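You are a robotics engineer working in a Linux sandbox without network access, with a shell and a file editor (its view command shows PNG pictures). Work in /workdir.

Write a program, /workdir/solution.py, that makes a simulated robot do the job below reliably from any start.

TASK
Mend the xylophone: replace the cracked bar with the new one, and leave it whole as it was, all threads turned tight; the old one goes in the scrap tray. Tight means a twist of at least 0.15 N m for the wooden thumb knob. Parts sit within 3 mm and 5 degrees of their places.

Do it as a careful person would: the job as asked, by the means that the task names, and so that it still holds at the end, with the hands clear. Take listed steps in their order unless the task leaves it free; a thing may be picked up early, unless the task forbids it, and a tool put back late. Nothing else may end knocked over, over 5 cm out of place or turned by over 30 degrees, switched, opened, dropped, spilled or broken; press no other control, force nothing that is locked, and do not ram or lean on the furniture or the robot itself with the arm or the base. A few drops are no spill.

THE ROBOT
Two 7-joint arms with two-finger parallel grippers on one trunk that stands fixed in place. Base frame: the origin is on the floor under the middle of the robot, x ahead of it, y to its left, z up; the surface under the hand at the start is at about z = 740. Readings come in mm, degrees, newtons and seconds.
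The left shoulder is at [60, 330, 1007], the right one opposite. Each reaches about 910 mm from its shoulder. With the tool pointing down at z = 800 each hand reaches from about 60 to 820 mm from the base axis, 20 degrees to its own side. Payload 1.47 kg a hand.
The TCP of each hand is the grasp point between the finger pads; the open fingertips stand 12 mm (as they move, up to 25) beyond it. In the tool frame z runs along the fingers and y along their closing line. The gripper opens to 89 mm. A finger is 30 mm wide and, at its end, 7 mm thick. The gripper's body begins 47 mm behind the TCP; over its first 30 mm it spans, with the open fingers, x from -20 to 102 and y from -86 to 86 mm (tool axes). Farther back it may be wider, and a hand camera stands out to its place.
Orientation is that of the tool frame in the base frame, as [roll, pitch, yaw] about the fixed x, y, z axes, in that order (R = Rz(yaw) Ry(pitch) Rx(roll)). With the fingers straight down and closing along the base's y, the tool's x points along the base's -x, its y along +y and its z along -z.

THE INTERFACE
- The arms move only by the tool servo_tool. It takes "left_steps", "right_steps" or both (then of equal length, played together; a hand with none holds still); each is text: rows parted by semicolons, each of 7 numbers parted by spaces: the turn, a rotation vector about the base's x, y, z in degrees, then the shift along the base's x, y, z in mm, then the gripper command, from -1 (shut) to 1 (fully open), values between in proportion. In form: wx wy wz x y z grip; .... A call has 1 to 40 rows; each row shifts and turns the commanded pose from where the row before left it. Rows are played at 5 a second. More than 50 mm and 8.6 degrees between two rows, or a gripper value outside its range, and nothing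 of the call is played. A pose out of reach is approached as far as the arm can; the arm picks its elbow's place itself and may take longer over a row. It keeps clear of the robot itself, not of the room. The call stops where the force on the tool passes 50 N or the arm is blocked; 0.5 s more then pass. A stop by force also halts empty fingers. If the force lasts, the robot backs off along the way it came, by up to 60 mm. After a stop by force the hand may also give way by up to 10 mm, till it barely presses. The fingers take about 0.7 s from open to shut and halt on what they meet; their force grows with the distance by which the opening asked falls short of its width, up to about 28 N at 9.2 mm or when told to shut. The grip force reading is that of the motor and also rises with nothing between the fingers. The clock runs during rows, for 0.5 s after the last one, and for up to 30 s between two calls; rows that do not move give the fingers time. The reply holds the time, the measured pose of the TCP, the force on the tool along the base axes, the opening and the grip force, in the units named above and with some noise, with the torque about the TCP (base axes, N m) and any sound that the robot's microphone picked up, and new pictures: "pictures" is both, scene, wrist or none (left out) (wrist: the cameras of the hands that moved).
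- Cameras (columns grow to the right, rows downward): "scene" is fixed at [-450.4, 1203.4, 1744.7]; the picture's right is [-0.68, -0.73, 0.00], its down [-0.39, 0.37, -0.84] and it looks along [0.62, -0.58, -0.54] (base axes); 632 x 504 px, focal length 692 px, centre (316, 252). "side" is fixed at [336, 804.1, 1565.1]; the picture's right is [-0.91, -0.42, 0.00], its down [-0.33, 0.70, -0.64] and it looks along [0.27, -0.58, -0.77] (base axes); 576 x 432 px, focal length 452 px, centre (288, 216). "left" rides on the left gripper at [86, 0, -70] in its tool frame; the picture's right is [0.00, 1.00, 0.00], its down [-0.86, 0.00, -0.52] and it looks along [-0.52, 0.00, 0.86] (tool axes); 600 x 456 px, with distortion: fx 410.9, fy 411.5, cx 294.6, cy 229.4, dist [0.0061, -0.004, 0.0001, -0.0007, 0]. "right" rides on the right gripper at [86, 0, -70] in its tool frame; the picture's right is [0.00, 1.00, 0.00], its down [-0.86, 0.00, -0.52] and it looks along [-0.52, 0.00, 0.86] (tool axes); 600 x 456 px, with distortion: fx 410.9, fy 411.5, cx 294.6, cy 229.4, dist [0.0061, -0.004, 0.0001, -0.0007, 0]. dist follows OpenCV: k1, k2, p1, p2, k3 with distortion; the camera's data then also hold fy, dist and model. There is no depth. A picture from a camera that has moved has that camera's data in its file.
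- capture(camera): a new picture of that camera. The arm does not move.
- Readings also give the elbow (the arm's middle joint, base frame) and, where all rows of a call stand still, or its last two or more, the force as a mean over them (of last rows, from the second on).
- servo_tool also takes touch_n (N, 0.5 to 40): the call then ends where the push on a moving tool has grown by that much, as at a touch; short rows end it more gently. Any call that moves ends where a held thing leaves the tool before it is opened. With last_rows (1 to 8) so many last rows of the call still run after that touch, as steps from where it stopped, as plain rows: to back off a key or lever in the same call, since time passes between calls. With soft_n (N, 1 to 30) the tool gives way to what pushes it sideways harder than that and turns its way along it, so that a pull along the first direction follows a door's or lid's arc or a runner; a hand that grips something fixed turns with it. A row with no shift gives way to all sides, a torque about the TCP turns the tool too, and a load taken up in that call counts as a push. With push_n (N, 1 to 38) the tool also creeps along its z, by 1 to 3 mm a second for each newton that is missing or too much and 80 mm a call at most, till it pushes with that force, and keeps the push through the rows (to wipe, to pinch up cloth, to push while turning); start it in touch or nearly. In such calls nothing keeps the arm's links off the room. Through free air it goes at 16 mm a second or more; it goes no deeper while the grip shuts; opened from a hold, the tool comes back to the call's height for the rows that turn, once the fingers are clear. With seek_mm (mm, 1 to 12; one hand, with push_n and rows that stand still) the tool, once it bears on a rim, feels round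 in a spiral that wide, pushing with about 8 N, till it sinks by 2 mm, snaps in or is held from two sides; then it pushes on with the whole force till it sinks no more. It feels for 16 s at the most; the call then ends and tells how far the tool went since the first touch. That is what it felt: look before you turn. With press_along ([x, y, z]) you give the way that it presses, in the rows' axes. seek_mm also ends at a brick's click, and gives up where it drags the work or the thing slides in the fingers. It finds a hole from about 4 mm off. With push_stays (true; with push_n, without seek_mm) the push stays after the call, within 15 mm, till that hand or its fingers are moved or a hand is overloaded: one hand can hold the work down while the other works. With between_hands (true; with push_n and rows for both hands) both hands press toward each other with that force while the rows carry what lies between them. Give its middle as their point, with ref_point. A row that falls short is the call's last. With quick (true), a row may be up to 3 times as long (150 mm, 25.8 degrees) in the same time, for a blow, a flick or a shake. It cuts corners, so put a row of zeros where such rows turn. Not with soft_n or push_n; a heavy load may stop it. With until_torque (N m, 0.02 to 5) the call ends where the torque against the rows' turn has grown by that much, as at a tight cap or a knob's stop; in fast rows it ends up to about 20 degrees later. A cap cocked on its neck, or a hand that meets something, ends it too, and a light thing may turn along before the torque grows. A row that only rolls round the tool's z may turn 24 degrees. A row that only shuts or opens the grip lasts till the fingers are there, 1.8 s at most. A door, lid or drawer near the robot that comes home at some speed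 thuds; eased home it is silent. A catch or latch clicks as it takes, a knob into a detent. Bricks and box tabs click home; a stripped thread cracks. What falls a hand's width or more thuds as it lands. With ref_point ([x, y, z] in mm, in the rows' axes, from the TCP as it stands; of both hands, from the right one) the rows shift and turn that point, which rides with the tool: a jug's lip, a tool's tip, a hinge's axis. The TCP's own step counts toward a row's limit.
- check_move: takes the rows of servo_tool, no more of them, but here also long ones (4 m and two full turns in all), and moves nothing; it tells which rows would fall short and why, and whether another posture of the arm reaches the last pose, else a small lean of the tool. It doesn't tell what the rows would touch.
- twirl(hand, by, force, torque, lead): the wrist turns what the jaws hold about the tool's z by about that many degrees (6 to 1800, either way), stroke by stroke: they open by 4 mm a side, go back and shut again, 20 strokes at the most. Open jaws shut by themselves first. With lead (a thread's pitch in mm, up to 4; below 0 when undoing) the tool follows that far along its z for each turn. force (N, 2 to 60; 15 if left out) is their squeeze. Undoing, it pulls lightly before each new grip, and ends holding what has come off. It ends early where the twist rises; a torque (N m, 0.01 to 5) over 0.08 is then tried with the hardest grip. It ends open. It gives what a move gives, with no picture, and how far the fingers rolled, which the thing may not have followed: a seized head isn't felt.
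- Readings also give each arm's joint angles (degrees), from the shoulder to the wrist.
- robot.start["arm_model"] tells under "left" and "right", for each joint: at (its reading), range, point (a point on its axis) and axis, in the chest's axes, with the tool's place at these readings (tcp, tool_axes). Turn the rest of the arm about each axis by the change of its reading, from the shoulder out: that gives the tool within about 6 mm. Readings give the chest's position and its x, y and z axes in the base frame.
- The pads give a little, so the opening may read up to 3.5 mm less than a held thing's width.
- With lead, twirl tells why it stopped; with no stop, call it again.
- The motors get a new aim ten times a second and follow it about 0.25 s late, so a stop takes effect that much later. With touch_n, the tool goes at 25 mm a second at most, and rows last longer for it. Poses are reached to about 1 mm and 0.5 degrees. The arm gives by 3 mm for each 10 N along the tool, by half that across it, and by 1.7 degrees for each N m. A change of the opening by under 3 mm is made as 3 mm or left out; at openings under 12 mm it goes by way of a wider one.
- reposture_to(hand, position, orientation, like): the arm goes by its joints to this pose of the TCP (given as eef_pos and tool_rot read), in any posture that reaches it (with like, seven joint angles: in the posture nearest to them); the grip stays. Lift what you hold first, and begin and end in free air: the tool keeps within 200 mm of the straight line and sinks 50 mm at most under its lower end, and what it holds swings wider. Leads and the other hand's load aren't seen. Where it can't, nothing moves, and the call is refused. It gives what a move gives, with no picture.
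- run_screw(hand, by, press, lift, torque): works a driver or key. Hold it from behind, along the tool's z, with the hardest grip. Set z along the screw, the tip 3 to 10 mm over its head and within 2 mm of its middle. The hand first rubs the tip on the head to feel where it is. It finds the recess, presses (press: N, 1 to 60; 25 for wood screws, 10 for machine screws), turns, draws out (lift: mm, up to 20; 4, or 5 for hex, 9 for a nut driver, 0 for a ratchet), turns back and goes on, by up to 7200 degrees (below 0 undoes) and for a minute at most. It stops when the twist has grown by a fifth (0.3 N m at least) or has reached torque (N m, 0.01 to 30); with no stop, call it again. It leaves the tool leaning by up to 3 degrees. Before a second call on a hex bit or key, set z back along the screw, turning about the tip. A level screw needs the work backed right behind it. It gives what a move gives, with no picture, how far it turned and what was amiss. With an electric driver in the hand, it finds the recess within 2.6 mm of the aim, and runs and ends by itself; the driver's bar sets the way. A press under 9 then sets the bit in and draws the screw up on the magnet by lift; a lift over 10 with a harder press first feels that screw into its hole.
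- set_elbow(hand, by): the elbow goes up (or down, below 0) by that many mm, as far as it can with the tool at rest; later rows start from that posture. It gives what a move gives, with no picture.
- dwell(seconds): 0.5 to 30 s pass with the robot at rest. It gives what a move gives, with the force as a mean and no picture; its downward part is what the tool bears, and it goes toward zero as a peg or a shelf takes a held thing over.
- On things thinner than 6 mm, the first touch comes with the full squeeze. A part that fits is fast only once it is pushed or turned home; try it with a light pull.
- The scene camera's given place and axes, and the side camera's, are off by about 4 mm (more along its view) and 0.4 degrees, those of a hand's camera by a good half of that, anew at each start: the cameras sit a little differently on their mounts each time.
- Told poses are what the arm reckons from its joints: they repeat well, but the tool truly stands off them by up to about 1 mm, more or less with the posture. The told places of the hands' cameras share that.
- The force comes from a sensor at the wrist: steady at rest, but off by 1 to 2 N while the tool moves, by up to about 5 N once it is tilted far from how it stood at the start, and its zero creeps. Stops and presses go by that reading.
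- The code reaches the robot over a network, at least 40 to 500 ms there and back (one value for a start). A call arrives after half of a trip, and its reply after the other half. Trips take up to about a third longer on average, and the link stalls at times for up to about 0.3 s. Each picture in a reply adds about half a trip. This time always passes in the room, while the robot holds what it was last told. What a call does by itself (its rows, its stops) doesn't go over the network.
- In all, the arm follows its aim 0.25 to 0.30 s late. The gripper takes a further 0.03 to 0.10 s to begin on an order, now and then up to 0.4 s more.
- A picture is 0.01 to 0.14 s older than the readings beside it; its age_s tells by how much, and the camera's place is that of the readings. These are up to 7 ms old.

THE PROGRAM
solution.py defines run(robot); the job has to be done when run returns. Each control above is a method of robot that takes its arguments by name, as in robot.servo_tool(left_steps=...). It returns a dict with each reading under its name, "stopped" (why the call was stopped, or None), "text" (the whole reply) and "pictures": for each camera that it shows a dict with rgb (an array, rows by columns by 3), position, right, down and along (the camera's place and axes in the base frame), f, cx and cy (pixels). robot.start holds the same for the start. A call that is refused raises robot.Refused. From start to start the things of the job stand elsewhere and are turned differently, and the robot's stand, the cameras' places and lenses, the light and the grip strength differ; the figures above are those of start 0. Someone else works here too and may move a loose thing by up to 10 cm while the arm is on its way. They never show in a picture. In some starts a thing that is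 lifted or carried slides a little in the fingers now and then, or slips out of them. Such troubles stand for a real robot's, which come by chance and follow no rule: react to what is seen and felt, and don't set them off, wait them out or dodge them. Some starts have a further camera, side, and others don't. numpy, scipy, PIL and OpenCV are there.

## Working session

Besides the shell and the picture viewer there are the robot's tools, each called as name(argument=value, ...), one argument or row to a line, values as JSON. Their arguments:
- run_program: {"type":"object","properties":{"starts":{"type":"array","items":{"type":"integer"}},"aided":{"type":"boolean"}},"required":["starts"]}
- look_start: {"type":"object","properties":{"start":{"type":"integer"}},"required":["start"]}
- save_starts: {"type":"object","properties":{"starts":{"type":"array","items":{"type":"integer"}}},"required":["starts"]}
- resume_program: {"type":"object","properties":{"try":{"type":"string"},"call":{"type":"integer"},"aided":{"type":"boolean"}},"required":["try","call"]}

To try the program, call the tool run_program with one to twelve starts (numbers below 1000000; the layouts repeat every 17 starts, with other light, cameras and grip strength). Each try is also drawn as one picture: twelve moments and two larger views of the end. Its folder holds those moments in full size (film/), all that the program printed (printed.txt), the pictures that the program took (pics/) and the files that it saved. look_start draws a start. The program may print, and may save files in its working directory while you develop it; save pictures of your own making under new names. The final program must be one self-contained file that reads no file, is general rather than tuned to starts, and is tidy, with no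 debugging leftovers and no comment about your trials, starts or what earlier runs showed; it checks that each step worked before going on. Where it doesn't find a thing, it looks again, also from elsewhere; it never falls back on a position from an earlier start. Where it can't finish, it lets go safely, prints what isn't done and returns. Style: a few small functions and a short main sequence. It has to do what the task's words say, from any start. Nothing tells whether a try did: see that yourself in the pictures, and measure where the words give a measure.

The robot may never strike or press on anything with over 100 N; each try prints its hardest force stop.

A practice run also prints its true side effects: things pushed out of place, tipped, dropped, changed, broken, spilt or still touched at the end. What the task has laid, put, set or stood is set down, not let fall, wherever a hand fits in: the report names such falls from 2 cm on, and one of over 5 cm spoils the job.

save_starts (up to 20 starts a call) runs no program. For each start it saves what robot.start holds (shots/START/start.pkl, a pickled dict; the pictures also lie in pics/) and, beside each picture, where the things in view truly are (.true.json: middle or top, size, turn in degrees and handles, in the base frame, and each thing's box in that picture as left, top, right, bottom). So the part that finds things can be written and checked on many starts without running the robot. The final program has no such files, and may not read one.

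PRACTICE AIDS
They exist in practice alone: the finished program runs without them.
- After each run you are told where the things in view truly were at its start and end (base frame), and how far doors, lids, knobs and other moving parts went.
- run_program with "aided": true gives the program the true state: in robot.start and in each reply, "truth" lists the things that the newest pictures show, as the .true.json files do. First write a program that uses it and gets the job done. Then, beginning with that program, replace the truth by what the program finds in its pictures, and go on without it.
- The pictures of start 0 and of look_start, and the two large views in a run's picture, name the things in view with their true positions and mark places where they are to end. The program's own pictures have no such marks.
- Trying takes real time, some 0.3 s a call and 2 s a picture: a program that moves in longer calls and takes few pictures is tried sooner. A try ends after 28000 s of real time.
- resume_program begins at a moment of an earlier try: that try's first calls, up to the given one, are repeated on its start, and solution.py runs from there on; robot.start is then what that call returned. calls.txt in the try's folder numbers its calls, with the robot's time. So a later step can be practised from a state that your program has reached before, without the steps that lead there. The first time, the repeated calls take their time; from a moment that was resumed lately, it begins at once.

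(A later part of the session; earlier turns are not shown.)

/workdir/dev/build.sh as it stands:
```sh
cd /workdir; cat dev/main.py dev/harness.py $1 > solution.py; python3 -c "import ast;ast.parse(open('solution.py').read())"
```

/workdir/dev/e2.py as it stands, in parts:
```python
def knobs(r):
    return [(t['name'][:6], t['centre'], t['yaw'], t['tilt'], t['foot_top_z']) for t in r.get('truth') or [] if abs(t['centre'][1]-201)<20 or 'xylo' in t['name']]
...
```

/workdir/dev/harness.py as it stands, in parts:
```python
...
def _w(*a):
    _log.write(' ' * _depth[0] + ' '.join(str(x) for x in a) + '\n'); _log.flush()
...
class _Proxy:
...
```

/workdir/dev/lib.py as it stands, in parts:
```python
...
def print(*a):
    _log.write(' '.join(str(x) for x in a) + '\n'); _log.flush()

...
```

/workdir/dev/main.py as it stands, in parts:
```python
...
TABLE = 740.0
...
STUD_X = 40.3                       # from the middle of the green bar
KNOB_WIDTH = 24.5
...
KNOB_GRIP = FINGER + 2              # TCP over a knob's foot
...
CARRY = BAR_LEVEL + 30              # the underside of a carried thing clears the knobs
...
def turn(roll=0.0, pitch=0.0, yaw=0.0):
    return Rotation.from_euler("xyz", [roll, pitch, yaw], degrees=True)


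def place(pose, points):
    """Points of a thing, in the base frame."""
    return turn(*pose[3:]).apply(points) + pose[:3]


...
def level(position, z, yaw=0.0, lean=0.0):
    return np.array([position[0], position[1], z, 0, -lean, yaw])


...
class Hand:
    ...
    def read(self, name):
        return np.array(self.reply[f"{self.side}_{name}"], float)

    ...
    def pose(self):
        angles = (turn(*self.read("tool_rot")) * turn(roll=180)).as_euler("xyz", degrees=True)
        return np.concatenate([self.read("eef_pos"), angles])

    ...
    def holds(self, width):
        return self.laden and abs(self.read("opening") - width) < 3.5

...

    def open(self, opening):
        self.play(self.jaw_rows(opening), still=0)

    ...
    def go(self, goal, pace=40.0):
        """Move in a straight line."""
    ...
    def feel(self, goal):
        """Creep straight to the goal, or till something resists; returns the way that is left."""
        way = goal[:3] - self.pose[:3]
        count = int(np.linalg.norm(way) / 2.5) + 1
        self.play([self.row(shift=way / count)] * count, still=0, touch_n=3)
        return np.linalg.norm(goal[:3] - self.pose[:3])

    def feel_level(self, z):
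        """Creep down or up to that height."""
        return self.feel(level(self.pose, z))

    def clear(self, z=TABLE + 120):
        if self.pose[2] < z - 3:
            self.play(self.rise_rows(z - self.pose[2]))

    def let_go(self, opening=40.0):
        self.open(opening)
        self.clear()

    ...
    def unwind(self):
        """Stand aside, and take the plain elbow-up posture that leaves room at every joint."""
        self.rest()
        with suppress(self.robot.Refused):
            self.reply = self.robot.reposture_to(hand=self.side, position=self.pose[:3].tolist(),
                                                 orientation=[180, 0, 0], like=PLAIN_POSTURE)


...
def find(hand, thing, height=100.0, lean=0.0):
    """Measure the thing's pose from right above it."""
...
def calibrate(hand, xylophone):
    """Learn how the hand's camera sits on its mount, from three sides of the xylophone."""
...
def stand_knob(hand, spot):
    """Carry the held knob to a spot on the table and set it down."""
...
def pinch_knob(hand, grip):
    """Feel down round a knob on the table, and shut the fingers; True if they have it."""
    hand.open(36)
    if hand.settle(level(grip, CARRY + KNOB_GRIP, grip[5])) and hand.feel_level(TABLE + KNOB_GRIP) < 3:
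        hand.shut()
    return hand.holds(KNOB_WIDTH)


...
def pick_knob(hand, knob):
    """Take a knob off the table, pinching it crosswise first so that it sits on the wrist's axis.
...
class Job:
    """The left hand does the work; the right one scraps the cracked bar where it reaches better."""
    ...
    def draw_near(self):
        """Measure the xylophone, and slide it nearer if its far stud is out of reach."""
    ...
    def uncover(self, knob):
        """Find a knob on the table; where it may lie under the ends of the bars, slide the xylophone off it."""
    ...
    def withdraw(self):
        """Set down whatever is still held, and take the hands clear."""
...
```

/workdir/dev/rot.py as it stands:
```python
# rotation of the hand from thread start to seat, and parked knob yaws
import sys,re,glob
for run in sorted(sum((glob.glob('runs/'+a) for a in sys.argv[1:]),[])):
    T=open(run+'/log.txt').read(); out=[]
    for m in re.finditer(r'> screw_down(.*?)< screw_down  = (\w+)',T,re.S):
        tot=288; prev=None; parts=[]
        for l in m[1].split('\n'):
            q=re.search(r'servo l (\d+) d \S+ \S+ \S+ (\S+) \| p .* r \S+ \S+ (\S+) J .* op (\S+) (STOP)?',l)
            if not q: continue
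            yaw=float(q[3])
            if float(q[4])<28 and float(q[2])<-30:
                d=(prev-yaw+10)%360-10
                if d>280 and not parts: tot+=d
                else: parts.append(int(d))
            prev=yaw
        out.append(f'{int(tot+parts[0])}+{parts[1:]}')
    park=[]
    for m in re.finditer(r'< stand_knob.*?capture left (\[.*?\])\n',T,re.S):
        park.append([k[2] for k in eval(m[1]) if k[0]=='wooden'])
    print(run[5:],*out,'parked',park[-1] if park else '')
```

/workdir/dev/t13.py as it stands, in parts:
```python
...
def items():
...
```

```bash
cd /workdir && python3 dev/sumry.py '046_*' '047_*'; python3 dev/rot.py '046_*' '047_*';  python3 dev/sum2.py '046_*' '047_*'; for r in 046_start205 047_start205; do echo == $r; grep -E '^ {0,2}[<>] |capture' runs/$r/log.txt | grep -v '< match\|< fit\|> find\|draw_near' | sed "s/('new ba[^)]*), //" | awk '/capture/{k=$0; sub(/.*capture [a-z]* /,"",k); if(k==last) next; last=k} {print}' | cut -c1-150 | head -60; done
```

```text
046_start205 J1max 44 | reposl@12 slide@20 pick_knob=F@45 reposl@48 slide@50 reposl@114 slide@172 
047_start205 J1max 51 | reposl@12 slide@32 pick_knob=F@60 reposl@63 slide@65 reposl@131 slide@193 
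046_start205 2162+[89, 0] 2169+[89, 0] parked [41, 30]
047_start205 2169+[89, 1] 2313+[90, 15] parked [41, 40]
046_start205 st1 st1 sd1 T0.06,-0.01 sd1 T0.11,0.02
047_start205 st1 st1 sd1 T0.0,-0.1 sd1 T-0.04,0.01
== 046_start205
> calibrate (left, xylophone) 
  #4 capture left [('toy xy', [656, 88, 765], -90, 0), ('wooden', [526, 3, 748], 41, 0), ('wooden', [574, 122, 748], 30, 0)]
 < find  = [653.3 34.7 775.8 -0. -0. -0.2]
< calibrate  = None
> put_on_knob (_, 40.30) 
  < find  = [656.6 34.6 775.9 -0. 0. -0.2]
 > uncover (_, knob) 
   #16 capture left [('toy xy', [656, 88, 765], -90, 0), ('wooden', [526, 3, 748], 41, 0), ('wooden', [574, 122, 748], 30, 0), ('cracke', [650, -210, 
   #18 capture left [('toy xy', [656, 88, 765], -90, 0), ('wooden', [526, 3, 748], 41, 0), ('wooden', [574, 122, 748], 30, 0)]
  < find  = [574.8 122.4 748. -0. -0. -0. ]
  < find  = [656.3 34.5 776. -0. 0. -0.2]
  > slide (_, [25. 0. 0. 0. -0. 0.]) 
  < slide  = None
   #31 capture left [('toy xy', [679, 88, 765], -90, 0), ('wooden', [526, 3, 748], 41, 0), ('wooden', [574, 122, 748], 30, 0)]
  < find  = [574.7 122.8 748. 0. -0. 0. ]
 < uncover  = None
 > pick_knob (left, knob) 
  > free_spot (left, [574.7 122.8 748. 0. -0. 0. ]) 
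  < free_spot  = [514.7 108.8 740. ]
  > pinch_knob (left, [574.7 122.8 748. 0. -0. 5. ]) 
  < pinch_knob  = True
  > stand_knob (left, [514.7 108.8 740. ]) 
  < stand_knob  = None
 < pick_knob  = False
   #50 capture left [('toy xy', [679, 88, 765], -90, 0), ('wooden', [526, 3, 748], 41, 0), ('wooden', [514, 109, 748], 30, 0)]
  < find  = [680. 34.1 776. -0. 0. -0.1]
  > slide (_, [-21.9 9.8 0. 0. 0. 0. ]) 
  < slide  = None
   #59 capture left [('toy xy', [658, 97, 765], -90, 0), ('wooden', [526, 3, 748], 41, 0), ('wooden', [514, 109, 748], 30, 0)]
  < find  = [658.9 43.2 776. -0. 0. -0.2]
 > uncover (_, knob) 
   #61 capture left [('toy xy', [658, 97, 765], -90, 0), ('wooden', [526, 3, 748], 41, 0), ('wooden', [514, 109, 748], 30, 0), ('cracke', [650, -210, 
  < find  = [514.5 109.3 748. 0. -0. -0. ]
 < uncover  = None
 > pick_knob (left, knob) 
  > pinch_knob (left, [514.5 109.3 740. 0. -0. -90. ]) 
  < pinch_knob  = True
 < pick_knob  = True
 > start_thread (left, xylophone, 40.30) 
   #72 capture left [('toy xy', [658, 97, 765], -90, 0), ('wooden', [526, 3, 748], 41, 0), ('wooden', [658, 42, 812], 30, 0)]
  < find  = [658.9 43.2 775.9 0. 0. -0.2]
 < start_thread  = True
 > screw_down (left, [699.3 43.1 808.9 0. -0. 0. ]) 
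  > tighten (left) 
  < tighten  = True
 < screw_down  = True
< put_on_knob  = None
> put_on_knob (_, -40.30) 
   #116 capture left [('toy xy', [658, 96, 765], -91, 0), ('wooden', [526, 3, 748], 41, 0)]
  < find  = [658. 43.1 776. -0. 0. -0.7]
 > uncover (_, knob) 
   #118 capture left [('toy xy', [658, 96, 765], -91, 0), ('wooden', [526, 3, 748], 41, 0), ('cracke', [650, -210, 750], -93, 0)]
  < find  = [526.4 3.4 748. 0. -0. 0. ]
 < uncover  = None
 > pick_knob (left, knob) 
  > pinch_knob (left, [526.4 3.4 740. 0. -0. -90. ]) 
  < pinch_knob  = True
 < pick_knob  = True
 > start_thread (left, xylophone, -40.30) 
   #130 capture left [('toy xy', [658, 96, 765], -91, 0), ('wooden', [657, 42, 813], 36, 0)]
== 047_start205
> calibrate (left, xylophone) 
  #4 capture left [('toy xy', [656, 88, 765], -90, 0), ('wooden', [526, 3, 748], 41, 0), ('wooden', [581, 126, 748], 40, 0)]
 < find  = [653.6 35.1 775.7 -0. -0. -0.3]
< calibrate  = None
> put_on_knob (_, 40.30) 
  < find  = [656.3 34.6 775.9 -0. 0. -0.2]
 > uncover (_, knob) 
   #16 capture left [('toy xy', [656, 88, 765], -90, 0), ('wooden', [526, 3, 748], 41, 0), ('wooden', [581, 126, 748], 40, 0), ('cracke', [650, -210, 
   #18 capture left [('toy xy', [656, 88, 765], -90, 0), ('wooden', [526, 3, 748], 41, 0), ('wooden', [581, 126, 748], 40, 0)]
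   #28 capture left [('toy xy', [656, 88, 765], -90, 0), ('wooden', [526, 3, 748], 41, 0), ('wooden', [581, 126, 748], 40, 0), ('cracke', [650, -210, 
   #32 capture left [('toy xy', [656, 88, 765], -90, 0), ('wooden', [526, 3, 748], 41, 0), ('wooden', [581, 126, 748], 40, 0)]
  < find  = [656.6 34.5 775.9 -0. 0. -0.2]
  > slide (_, [25. 0. 0. 0. -0. 0.]) 
  < slide  = None
   #42 capture left [('toy xy', [681, 89, 765], -90, 0), ('wooden', [526, 3, 748], 41, 0), ('wooden', [581, 126, 748], 40, 0), ('cracke', [650, -210, 
   #44 capture left [('toy xy', [681, 89, 765], -90, 0), ('wooden', [526, 3, 748], 41, 0), ('wooden', [581, 126, 748], 40, 0)]
  < find  = [581.3 127.1 748. -0. -0. -0. ]
 < uncover  = None
 > pick_knob (left, knob) 
  > free_spot (left, [581.3 127.1 748. -0. -0. -0. ]) 
  < free_spot  = [521.3 113.1 740. ]
  > pinch_knob (left, [581.3 127.1 748. 0. -0. 5. ]) 
  < pinch_knob  = True
  > stand_knob (left, [521.3 113.1 740. ]) 
  < stand_knob  = None
 < pick_knob  = False
   #65 capture left [('toy xy', [681, 89, 765], -90, 0), ('wooden', [526, 3, 748], 41, 0), ('wooden', [520, 113, 748], 40, 0)]
  < find  = [682. 35.3 776. -0. 0. -0.2]
  > slide (_, [-21.9 9.8 0. 0. 0. 0. ]) 
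  < slide  = None
   #74 capture left [('toy xy', [660, 98, 765], -90, 0), ('wooden', [526, 3, 748], 41, 0), ('wooden', [520, 113, 748], 40, 0)]
  < find  = [660.8 44.8 775.9 -0. 0. -0.4]
 > uncover (_, knob) 
   #76 capture left [('toy xy', [660, 98, 765], -90, 0), ('wooden', [526, 3, 748], 41, 0), ('wooden', [520, 113, 748], 40, 0), ('cracke', [650, -210, 
  < find  = [521.2 113.6 748. 0. -0. 0. ]
 < uncover  = None
 > pick_knob (left, knob) 
  > pinch_knob (left, [521.2 113.6 740. 0. -0. -90. ]) 
  < pinch_knob  = True
 < pick_knob  = True
 > start_thread (left, xylophone, 40.30) 
   #88 capture left [('toy xy', [660, 98, 765], -90, 0), ('wooden', [526, 3, 748], 41, 0), ('wooden', [660, 44, 815], 39, 0)]
  < find  = [660.7 44.6 775.7 -0. 0. -0.4]
 < start_thread  = True
 > screw_down (left, [701.1 44.3 808.7 0. -0. 0. ]) 
  > tighten (left) 
  < tighten  = True
 < screw_down  = True
< put_on_knob  = None
> put_on_knob (_, -40.30) 
   #133 capture left [('toy xy', [660, 98, 765], -90, 0), ('wooden', [526, 3, 748], 41, 0)]
  < find  = [660.6 44.4 775.9 -0. 0. -0.5]
 > uncover (_, knob) 
   #135 capture left [('toy xy', [660, 98, 765], -90, 0), ('wooden', [526, 3, 748], 41, 0), ('cracke', [650, -210, 750], -93, 0)]
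  < find  = [526.2 3.7 748. 0. -0. 0. ]
 < uncover  = None
 > pick_knob (left, knob) 
  > pinch_knob (left, [526.2 3.7 740. 0. -0. -90. ]) 
  < pinch_knob  = True
 < pick_knob  = True
```

```bash
cd /workdir && r=047_start205; awk '/> put_on_knob \(_, -40/{p=1} p' runs/$r/log.txt | awk '/> pinch_knob/{p=1} p' | grep -v '< match\|< fit\|> find\|draw_near' | sed "s/ J [-0-9 ]* F / F /; s/('new ba[^)]*), //; s/stopped in row \([0-9]*\) (left hand)/\1/" | cut -c1-150 | sed -n '1,24p;46,64p'
```

```text
  > pinch_knob (left, [526.2 3.7 740. 0. -0. -90. ]) 
   #138 915.2 servo l 1 d 0.0 0.0 0.0 0.0 | p 457.9 3.8 935.2 r 179.9 -20.1 0.1 F 0.0 0.6 0.1 T -0.03 op 34.6 
   #139 918.8 servo l 14 d 68.3 -0.1 -102.2 -90.1 | p 526.8 4.0 832.7 r -179.9 0.0 -90.1 F 0.0 0.6 0.1 T 0.02 op 34.6 
   #140 920.0 servo l 2 d -0.6 -0.3 0.3 0.1 | p 525.7 3.4 833.6 r -179.9 0.0 -90.1 F -0.1 0.5 -0.1 T 0.02 op 34.6 
   #141 926.2 servo l 27 d 0.0 0.0 -66.6 0.0 | p 525.9 3.5 765.6 r -180.0 0.0 -90.1 F 0.0 0.6 0.2 T 0.02 op 34.6 
   #142 927.4 servo l 1 d 0.0 0.0 0.0 0.0 | p 526.0 3.4 766.0 r -180.0 0.0 -90.0 F 0.0 0.7 0.4 T 0.02 op 24.8 
  < pinch_knob  = True
  #143 929.6 servo l 6 d 0.0 0.0 0.0 90.0 | p 526.4 3.7 765.7 r -180.0 0.4 0.2 F 0.1 0.5 0.0 T 0.02 op 34.6 
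  #144 930.8 servo l 1 d 0.0 0.0 0.0 0.0 | p 526.5 3.6 765.8 r -180.0 0.3 0.1 F 0.1 0.3 0.4 T 0.02 op 24.8 
 < pick_knob  = True
 > start_thread (left, xylophone, -40.30) 
   #145 932.4 servo l 4 d 0.0 0.0 67.1 0.0 | p 526.4 3.6 832.6 r 179.9 0.2 0.1 F 0.1 0.4 0.1 T 0.02 op 24.8 
   #146 934.2 servo l 5 d 134.2 40.8 0.3 -0.6 | p 660.2 44.4 833.0 r -179.7 -0.2 -0.6 F 0.1 0.5 0.1 T 0.02 op 24.8 
   #147 capture left [('toy xy', [660, 98, 765], -90, 0), ('wooden', [659, 44, 819], 38, 0)]
  < find  = [660.5 44.2 775.8 -0. 0. -0.5]
  #148 939.4 servo l 17 d -40.0 0.2 -0.1 119.8 | p 619.9 44.9 833.2 r 179.8 0.2 119.2 F -0.1 0.3 0.4 T 0.02 op 24.8 
  #149 942.4 servo l 10 d 0.0 0.0 -23.4 0.0 | p 620.7 44.4 812.9 r 179.8 0.2 119.1 F 0.0 0.5 0.5 T 0.02 op 24.4 STOP 10: the force on the tool changed
  #150 947.0 servo l 19 d 0.0 0.0 1.7 -288.0 | p 620.2 44.5 812.5 r 179.8 0.0 -168.7 F -0.5 1.4 -3.9 T 0.03 op 24.4 
 < start_thread  = True
 > screw_down (left, [620.2 44.6 808.9 0. -0. 0. ]) 
  #151 951.5 servo l 14 d 0.0 0.0 0.0 271.0 | p 620.4 44.2 814.4 r 179.8 0.4 102.4 F 0.0 0.2 0.1 T 0.01 op 35.3 
  #152 952.7 servo l 2 d -0.2 0.3 -0.3 -0.1 | p 620.2 44.8 813.6 r 180.0 -0.1 102.2 F 0.0 0.4 0.2 T 0.02 op 35.3 
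  #153 954.1 servo l 1 d 0.0 0.0 0.0 0.0 | p 619.3 43.5 813.3 r -179.9 -0.1 102.2 F -2.1 -0.9 0.5 T 0.05 op 24.8 
  #154 957.7 servo l 14 d 0.0 0.0 -0.8 -288.0 | p 618.9 43.8 812.7 r -179.8 -0.5 173.9 F -2.3 -0.8 0.2 T 0.04 op 24.8 
  #176 1016.4 servo l 2 d 0.2 -0.3 0.5 0.1 | p 620.8 44.1 808.8 r -179.7 0.1 102.1 F -0.3 0.5 0.3 T 0.02 op 35.3 
  #177 1017.6 servo l 1 d 0.0 0.0 0.0 0.0 | p 620.4 43.8 808.9 r -179.7 0.1 102.1 F -1.3 0.3 0.6 T 0.01 op 24.8 
  #178 1021.2 servo l 14 d 0.0 0.0 -0.8 -288.0 | p 620.5 44.0 808.2 r -179.8 0.1 174.5 F 1.2 -0.5 0.2 T -0.04 op 24.8 
  #179 1025.2 servo l 15 d 0.0 0.0 0.0 287.8 | p 620.4 43.8 807.9 r -179.9 0.0 102.3 F 0.0 0.3 0.1 T 0.02 op 34.6 
  #180 1026.4 servo l 2 d -0.2 0.7 1.0 0.0 | p 620.3 45.5 808.7 r -179.9 0.0 102.1 F 0.1 0.4 0.0 T 0.02 op 34.6 
  #181 1027.8 servo l 1 d 0.0 0.0 0.0 0.0 | p 620.0 45.2 808.8 r -179.9 0.0 102.1 F -2.1 0.5 1.5 T 0.02 op 24.4 
  #182 1029.0 servo l 14 d 0.0 0.0 -0.8 -288.0 | p 620.2 45.6 808.7 r -179.9 -0.1 92.8 F -0.1 1.3 0.2 T 0.04 op 24.4 STOP 2: the torque grew by the am
  > tighten (left) 
   #183 1030.6 servo l 3 d 0.0 0.0 0.0 -22.0 | p 620.2 45.8 808.6 r -179.9 -0.2 70.5 F 0.0 0.6 0.0 T 0.01 op 35.6 
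   #184 1031.8 servo l 2 d 0.0 -0.2 0.1 0.3 | p 620.1 45.0 808.8 r -179.9 -0.1 71.1 F -0.2 0.5 0.2 T 0.02 op 35.6 
   #185 1033.0 servo l 1 d 0.0 0.0 0.0 0.0 | p 620.2 45.0 808.9 r -179.9 -0.1 71.1 F 1.0 0.1 0.1 T 0.04 op 24.8 
   #186 1040.2 servo l 32 d 0.0 0.0 0.0 -90.0 | p 620.1 44.4 808.6 r 179.9 0.0 -19.0 F -0.5 -1.6 0.1 T 0.06 op 24.8 
   #187 1041.4 servo l 1 d 0.0 0.0 0.0 0.0 | p 620.6 45.0 808.7 r 179.9 0.0 -19.0 F 0.1 0.4 0.1 T 0.02 op 34.6 
   #188 1042.6 servo l 1 d 0.0 0.0 0.0 0.0 | p 620.5 44.6 808.8 r 179.9 0.0 -19.1 F -0.2 -0.1 0.2 T -0.04 op 24.8 
   #189 1044.8 servo l 22 d 0.0 0.0 0.0 -60.0 | p 620.2 44.5 808.8 r 179.8 -0.1 -34.3 F -1.0 -0.5 0.6 T 0.01 op 24.4 STOP 7: the torque grew by the am
  < tighten  = True
 < screw_down  = True
 #190 1046.1 servo l 1 d 0.0 0.0 0.0 0.0 | p 620.3 44.6 808.8 r 179.7 -0.1 -34.3 F -0.2 0.5 0.2 T 0.02 op 35.3 
 #191 1047.7 servo l 4 d 0.0 0.0 51.2 0.0 | p 619.5 44.6 860.3 r 179.7 -0.1 -34.3 F -0.2 0.5 0.2 T 0.02 op 35.3 
```

```bash
cd /workdir && cp dev/main.py dev/main_042.py && cat > dev/e_crowd.py <<'EOF'

def run(robot):
    robot = _Proxy(robot); job = Job(robot); h = job.left; X = job.xylophone
    h.jaws = 40 / 44.5 - 1
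    X.pose = np.array([653.5, 34.5, 776, 0, 0, 0])
    calibrate(h, X); job.slid = np.array([-21., 10, 0, 0, 0, 0])
    for x, k in job.knobs.items():
        k.pose = level(place(X.pose, [-130, 0.8 * x, 0]), k.z); k.far_limit = X.pose[0] + 145
    knob, other = job.knobs[STUD_X], job.knobs[-STUD_X]
    knob.pose = level([501, 92], knob.z)
    find(h, other)
    for name, yaw in [('other y', 90), ('other diag', 45), ('other x', 0), ('tray', 0), ('blue', 0), ('green', 0), ('red', 0)]:
        h.unwind(); find(h, X); o = find(h, other)
        goal = {'other y': o[:3] + [0, 27, 0], 'other diag': o[:3] + [-19, -19, 0], 'other x': o[:3] + [-27, 0, 0], 'tray': np.array([530., -170, 0]),
                'blue': place(X.pose, [-72, -60, 0]), 'green': place(X.pose, [-85, -5, 0]), 'red': place(X.pose, [-103, 150, 0])}[name]
        back = turn(yaw=yaw).apply([-1, 0, 0]) * (-1 if yaw == 90 else 1)
        p = find(h, knob)
        pinch_knob(h, level(p[:3] + 11 * back, p[2], yaw))
        goal = goal + 11 * back
        h.clear(CARRY + KNOB_GRIP); h.go(level(goal + 20 * back, h.pose[2], h.pose[5])); h.feel_level(TABLE + KNOB_GRIP + 3)
        h.feel(level(goal, h.pose[2])); h.feel_level(TABLE + KNOB_GRIP - 1)
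        h.open(32); h.go(level(h.pose[:3] + 15 * back, h.pose[2] + 3, h.pose[5]), pace=5); h.clear()
        knob.pose = level(goal + [-40, 30, 0], knob.z)
        _w('TEST', name)
        try:
            for n in range(5):
                h.unwind(); job.draw_near(); job.uncover(knob)
                if pick_knob(h, knob): break
                h.let_go()
            print(name, 'picked' if h.holds(KNOB_WIDTH) else 'FAILED', n, X.pose.round(1), job.slid[:2])
            if h.holds(KNOB_WIDTH):
                home = level(place(X.pose, [-135, 50, 0]), knob.z)
                stand_knob(h, home); knob.pose = home
        except Unfinished as e:
            print(name, e); break
    job.withdraw()
EOF
sh dev/build.sh dev/e_crowd.py
```

```text
(no output)
```

resume_program(
  try="043_start205",
  call=207,
  aided=true,
)

```text
start 205: the program ran to its end; ended at 1457 s after 478 calls; force stops 0; side effects: none; picture: runs/048_start205/film.png
truly, at the start (base frame, mm): toy xylophone middle [676.0, 78.0, 765.0], turned -90.0 degrees; red bar middle [676.0, 186.0, 776.0], turned -90.0 degrees; orange bar middle [676.0, 132.0, 776.0], turned -90.0 degrees; yellow bar middle [676.0, 78.0, 776.0], turned -90.0 degrees; new bar middle [668.0, 365.0, 758.0], turned -100.0 degrees; blue bar middle [676.0, -30.0, 776.0], turned -90.0 degrees; wooden thumb knob middle [626.0, 186.0, 790.0], turned -90.0 degrees; wooden thumb knob middle [726.0, 186.0, 790.0], turned -90.0 degrees; wooden thumb knob middle [629.0, 132.0, 790.0], turned -90.0 degrees; wooden thumb knob middle [723.0, 132.0, 790.0], turned -90.0 degrees; wooden thumb knob middle [632.0, 78.0, 790.0], turned -90.0 degrees; wooden thumb knob middle [719.0, 78.0, 790.0], turned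 -90.0 degrees; wooden thumb knob middle [636.0, 24.0, 790.0], turned -90.0 degrees; wooden thumb knob middle [716.0, 24.0, 790.0], turned -90.0 degrees; wooden thumb knob middle [639.0, -30.0, 790.0], turned -90.0 degrees; wooden thumb knob middle [713.0, -30.0, 790.0], turned -90.0 degrees
truly, at the end (base frame, mm): toy xylophone middle [658.0, 98.0, 765.0], turned -91.0 degrees; red bar middle [660.0, 206.0, 776.0], turned -91.0 degrees; orange bar middle [659.0, 152.0, 776.0], turned -91.0 degrees; yellow bar middle [658.0, 98.0, 776.0], turned -91.0 degrees; new bar middle [658.0, 44.0, 776.0], turned -91.0 degrees; blue bar middle [657.0, -10.0, 776.0], turned -91.0 degrees; wooden thumb knob middle [610.0, 206.0, 790.0], turned -91.0 degrees; wooden thumb knob middle [709.0, 205.0, 790.0], turned -91.0 degrees; wooden thumb knob middle [612.0, 152.0, 790.0], turned -91.0 degrees; wooden thumb knob middle [706.0, 151.0, 790.0], turned -91.0 degrees; wooden thumb knob middle [615.0, 98.0, 790.0], turned -91.0 degrees; wooden thumb knob middle [702.0, 97.0, 790.0], turned -91.0 degrees; wooden thumb knob middle [526.0, 3.0, 748.0], turned 41.0 degrees; wooden thumb knob middle [525.0, 96.0, 748.0], turned 45.0 degrees; wooden thumb knob middle [620.0, -10.0, 790.0], turned -91.0 degrees; wooden thumb knob middle [694.0, -11.0, 790.0], turned -91.0 degrees
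other y picked 1 [656.5  34.5 775.8  -0.    0.   -0.3] [-21.  10.]
other diag picked 1 [656.6  34.6 775.9  -0.    0.   -0.3] [-21.  10.]
other x picked 1 [656.6  34.9 775.9  -0.    0.   -0.3] [-21.  10.]
tray picked 1 [656.4  34.5 775.9  -0.    0.   -0.3] [-21.  10.]
blue picked 1 [658.7  44.3 775.9  -0.    0.   -0.9] [-17.9  19.8]
green picked 1 [658.6  44.1 775.9  -0.    0.   -0.9] [-17.9  19.8]
red picked 1 [658.6  44.3 776.   -0.    0.   -0.9] [-17.9  19.8]
```

```bash
cd /workdir && python3 dev/sumry.py '048_*'; grep -A400 'TEST' runs/048_start205/log.txt | awk '/TEST/{print; n=0} /capture/&&n==0{k=$0; sub(/.*capture [a-z]* /,"",k); print "   ",k; n=1} /^ > pinch_knob/{print} /^ < pinch_knob/{print} /> slide/{print}' | sed "s/('new ba[^)]*), //; s/, ('cracke[^)]*)//" | cut -c1-150
```

```text
048_start205 J1max 50 | reposl@15 reposl@35 pick_knob=F@56 reposl@59 reposl@79 reposl@99 pick_knob=F@120 reposl@123 reposl@143 reposl@163 pick_knob=F@183 reposl@186 reposl@205 reposl@225 ...
TEST other y
    [('toy xy', [656, 88, 765], -90, 0), ('wooden', [526, 3, 748], 41, 0), ('wooden', [526, 29, 748], 44, 0)]
 > pinch_knob (left, [527.2 29.8 748. 0. -0. 85. ]) 
 < pinch_knob  = True
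 > pinch_knob (left, [513.4 89.5 740. 0. -0. -90. ]) 
 < pinch_knob  = True
TEST other diag
    [('toy xy', [656, 88, 765], -90, 0), ('wooden', [526, 3, 748], 41, 0), ('wooden', [506, -16, 748], 44, 0)]
 > pinch_knob (left, [507.1 -15.8 748. 0. -0. 45. ]) 
 < pinch_knob  = True
 > pinch_knob (left, [522.1 -75. 740. 0. -0. -90. ]) 
 < pinch_knob  = True
TEST other x
    [('toy xy', [656, 88, 765], -90, 0), ('wooden', [526, 3, 748], 41, 0), ('wooden', [499, 3, 748], 44, 0)]
 > pinch_knob (left, [499.2 3.5 748. 0. -0. 0. ]) 
 < pinch_knob  = True
 > pinch_knob (left, [513.6 -55.7 740. 0. -0. -90. ]) 
 < pinch_knob  = True
TEST tray
    [('toy xy', [656, 88, 765], -90, 0), ('wooden', [526, 3, 748], 41, 0), ('wooden', [528, -171, 748], 45, 0)]
 > pinch_knob (left, [ 526.4 -169.7 748. 0. -0. -5. ]) 
 < pinch_knob  = True
 > pinch_knob (left, [ 508.5 -109.7 740. 0. -0. -90. ]) 
 < pinch_knob  = True
TEST blue
    [('toy xy', [656, 88, 765], -90, 0), ('wooden', [526, 3, 748], 41, 0), ('wooden', [583, -25, 748], 46, 0)]
 > slide (_, [25. 0. 0. 0. -0. 0.]) 
 > pinch_knob (left, [583.6 -24.8 748. 0. -0. 5. ]) 
 < pinch_knob  = True
 > slide (_, [-21.9 9.8 0. 0. 0. 0. ]) 
 > pinch_knob (left, [534.4 -61.7 740. 0. -0. -90. ]) 
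 < pinch_knob  = True
TEST green
    [('toy xy', [658, 98, 765], -91, 0), ('wooden', [526, 3, 748], 41, 0), ('wooden', [572, 41, 748], 46, 0)]
 > pinch_knob (left, [572.7 41.2 748. 0. -0. 5. ]) 
 < pinch_knob  = True
 > pinch_knob (left, [523.3 79.7 740. 0. -0. -90. ]) 
 < pinch_knob  = True
TEST red
    [('toy xy', [658, 98, 765], -91, 0), ('wooden', [526, 3, 748], 41, 0), ('wooden', [558, 196, 748], 45, 0)]
 > pinch_knob (left, [557.2 196.4 748. 0. -0. 5. ]) 
 < pinch_knob  = True
 > pinch_knob (left, [497.8 208.9 740. 0. -0. -90. ]) 
 < pinch_knob  = True
```

```bash
cd /workdir && python3 - <<'EOF'
import ast,re
s=open('dev/main.py').read(); t=ast.parse(s)
names=set()
for n in ast.walk(t):
    if isinstance(n,(ast.FunctionDef,ast.ClassDef)): names.add(n.name)
    if isinstance(n,ast.Name) and isinstance(n.ctx,ast.Store): names.add(n.id)
    if isinstance(n,ast.arg): names.add(n.arg)
print('used once:',[n for n in sorted(names) if len(re.findall(r'\b'+n+r'\b',s))<2])
print(len(s.split('\n')),'lines; truth' , 'truth' in s, '; open(', re.findall(r'[^._]open\(',s))
EOF
sed -n 14,56p dev/main.py; diff dev/main_040.py dev/main.py | grep '^>' | sed -n 8,140p | cut -c3-; cp dev/main.py solution.py
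```

```text
used once: ['run']
915 lines; truth False ; open( [' open(']

TABLE = 740.0
BAR_WIDTH, BAR_HEIGHT, BAR_PITCH, BAR_LEVEL = 34.0, 12.0, 54.0, TABLE + 36
STUD_X = 40.3                       # from the middle of the green bar
KNOB_WIDTH = 24.5
THREAD_PITCH, THREAD_LENGTH = 1.0, 6.0
SEATED, TIGHT = 0.1, 0.18           # N m; the twist of a knob on its seat, and the one asked for with a margin
FINGER = 25.0                       # the nearly shut fingertips stand so far beyond the TCP
KNOB_GRIP = FINGER + 2              # TCP over a knob's foot
STROKE = 288.0                      # one wrist stroke: eight of a knob's ten facets
REACH = 705.0                       # shoulder to the point WRIST behind the TCP, with a margin
WRIST = 247.0
PLAIN_POSTURE = [-15, -15, 0, 120, 0, 75, -15]
CARRY = BAR_LEVEL + 30              # the underside of a carried thing clears the knobs
OVERHEAD = 27.0                     # the lean that brings the camera right over what the fingers point at
HIGH_OVERHEAD = 200.0, 20.0         # the same from farther off: the distance and the lean
SLANT = 28.0                        # the most that the hand rolls without its body meeting a knob

# A colour is a stretch in the plane (log R/G, log B/G), from glaring to shaded.
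COLOURS = {
    "red": [(0.5, -0.02), (1.1, -0.08)],
    "orange": [(0.36, -0.4), (0.62, -0.85)],
    "yellow": [(0.12, -0.55), (0.18, -1.3)],
    "green": [(-0.27, -0.32), (-0.6, -0.68)],
    "blue": [(-0.22, 0.26), (-0.7, 0.62)],
    "wood": [(0.13, -0.24), (0.32, -0.48)],
    "grey": [(-0.08, 0.07), (0.03, -0.02)],
    "table": [(-0.14, -0.12), (-0.2, -0.18)],
}

# Every thing is one or more slabs with round corners, placed along its own y.
Slab = namedtuple("Slab", "colour y length width height corner holes", defaults=[()])
SOUND_BARS = [Slab(colour, slot * BAR_PITCH, length, BAR_WIDTH, BAR_HEIGHT, 8) for colour, slot, length
              in [("red", 3, 172), ("orange", 2, 161), ("yellow", 1, 150), ("blue", -1, 128)]]
GREEN_BAR = [Slab("green", 0, 139, BAR_WIDTH, BAR_HEIGHT, 8)]
HOLED_BAR = [GREEN_BAR[0]._replace(holes=(-STUD_X, STUD_X))]
FLAT_OR_ON_EDGE = GREEN_BAR + [GREEN_BAR[0]._replace(width=BAR_HEIGHT, corner=2)]
KNOB = [Slab("wood", 0, KNOB_WIDTH, KNOB_WIDTH, 9, KNOB_WIDTH / 2)]
TRAY = [Slab("grey", 0, 210, 150, 25, 12)]
FRAME = [Slab("wood", BAR_PITCH, 135, 290, 30, 8)]
FINGERS = [Slab(None, side * 27, 30, 19, 42, 1) for side in (1, -1)]     # open round a knob, up to the bars' height


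def bare_table(view, middle):
    """A 2 mm grid of points round `middle`, their distances from it, and 1 where the bare table is seen."""
    points, seen = view.from_above(middle, 200, 2.0)
    bare = cv2.medianBlur((likeness(seen, "table") > 0.5).astype(np.uint8), 5)
    return points, np.linalg.norm(points - middle[:3], axis=-1), bare


    points, distance, bare = bare_table(hand.hover(level(wish, TABLE), *HIGH_OVERHEAD), level(wish, TABLE))
    return points.reshape(-1, 3)[np.argmin(distance + 10 * np.maximum(50 - room, 0))]


def clutter_round(view, knob):
    """The points of other things that lie where the fingers would turn round a knob."""
    points, distance, bare = bare_table(view, level(knob, BAR_LEVEL))
    return points[(bare == 0) & (distance > 18) & (distance < 42)]
def pinch_knob(hand, grip):
    """Feel down round a knob on the table, and shut the fingers; True if they have it."""
    hand.open(36)
    if hand.settle(level(grip, CARRY + KNOB_GRIP, grip[5])) and hand.feel_level(TABLE + KNOB_GRIP) < 3:
        hand.shut()
    return hand.holds(KNOB_WIDTH)


def roomiest_grip(knob, clutter):
    """The hand's place and yaw on a knob, off its middle if need be, that keep the fingers clear of the clutter."""
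    def cost(grip):
        x, y, _ = local(grip, clutter).T
        return sum(np.exp(-outside(finger, x, y) / 2).sum() for finger in FINGERS) + apart(grip, knob)

    return min((beside(level(knob, knob[2], yaw), x) for yaw in range(-90, 90, 5) for x in range(-11, 12)), key=cost)


def pick_knob(hand, knob):
    """Take a knob off the table, pinching it crosswise first so that it sits on the wrist's axis.

    Where the fingers have no room to turn round it, it is only moved to a free spot.
    """
    pose = knob.pose
    clutter = clutter_round(hand.hover(pose, *HIGH_OVERHEAD), pose)
    if len(clutter) > 5:
        grip, spot = roomiest_grip(pose, clutter), free_spot(hand, pose)
        if pinch_knob(hand, grip):
            stand_knob(hand, spot + (grip - pose)[:3])
            knob.pose = level(spot, knob.z)
    elif pinch_knob(hand, level(pose, TABLE, -90)):
        self.xylophone.extent = SOUND_BARS + FRAME
            knob.not_near = [(self.xylophone, 4), (self.knobs[-x], 5)]
    def uncover(self, knob):
        """Find a knob on the table; where it may lie under the ends of the bars, slide the xylophone off it."""
        with suppress(Unfinished):
            if not self.xylophone.covers(find(self.left, knob, *HIGH_OVERHEAD)[:3], 16):
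                return
        if self.slid[0] < 15:
            find(self.left, self.xylophone)
            self.slide(level([25, 0], 0))
        find(self.left, knob, *HIGH_OVERHEAD)

        for _ in range(8):
            hand.unwind()
            self.uncover(knob)
            if pick_knob(hand, knob) and start_thread(hand, self.xylophone, x):
```

```bash
cd /workdir && sed -i 's/\.open(/.open_to(/g; s/def open(/def open_to(/' dev/main.py && awk 'length>120' dev/main.py; grep -c 'open_to(' dev/main.py; grep -n '\bopen(' dev/main.py; cp dev/main.py dev/main_043.py; cp dev/main.py solution.py; python3 -c "import solution; print('ok')"
```

```text
12
ok
```

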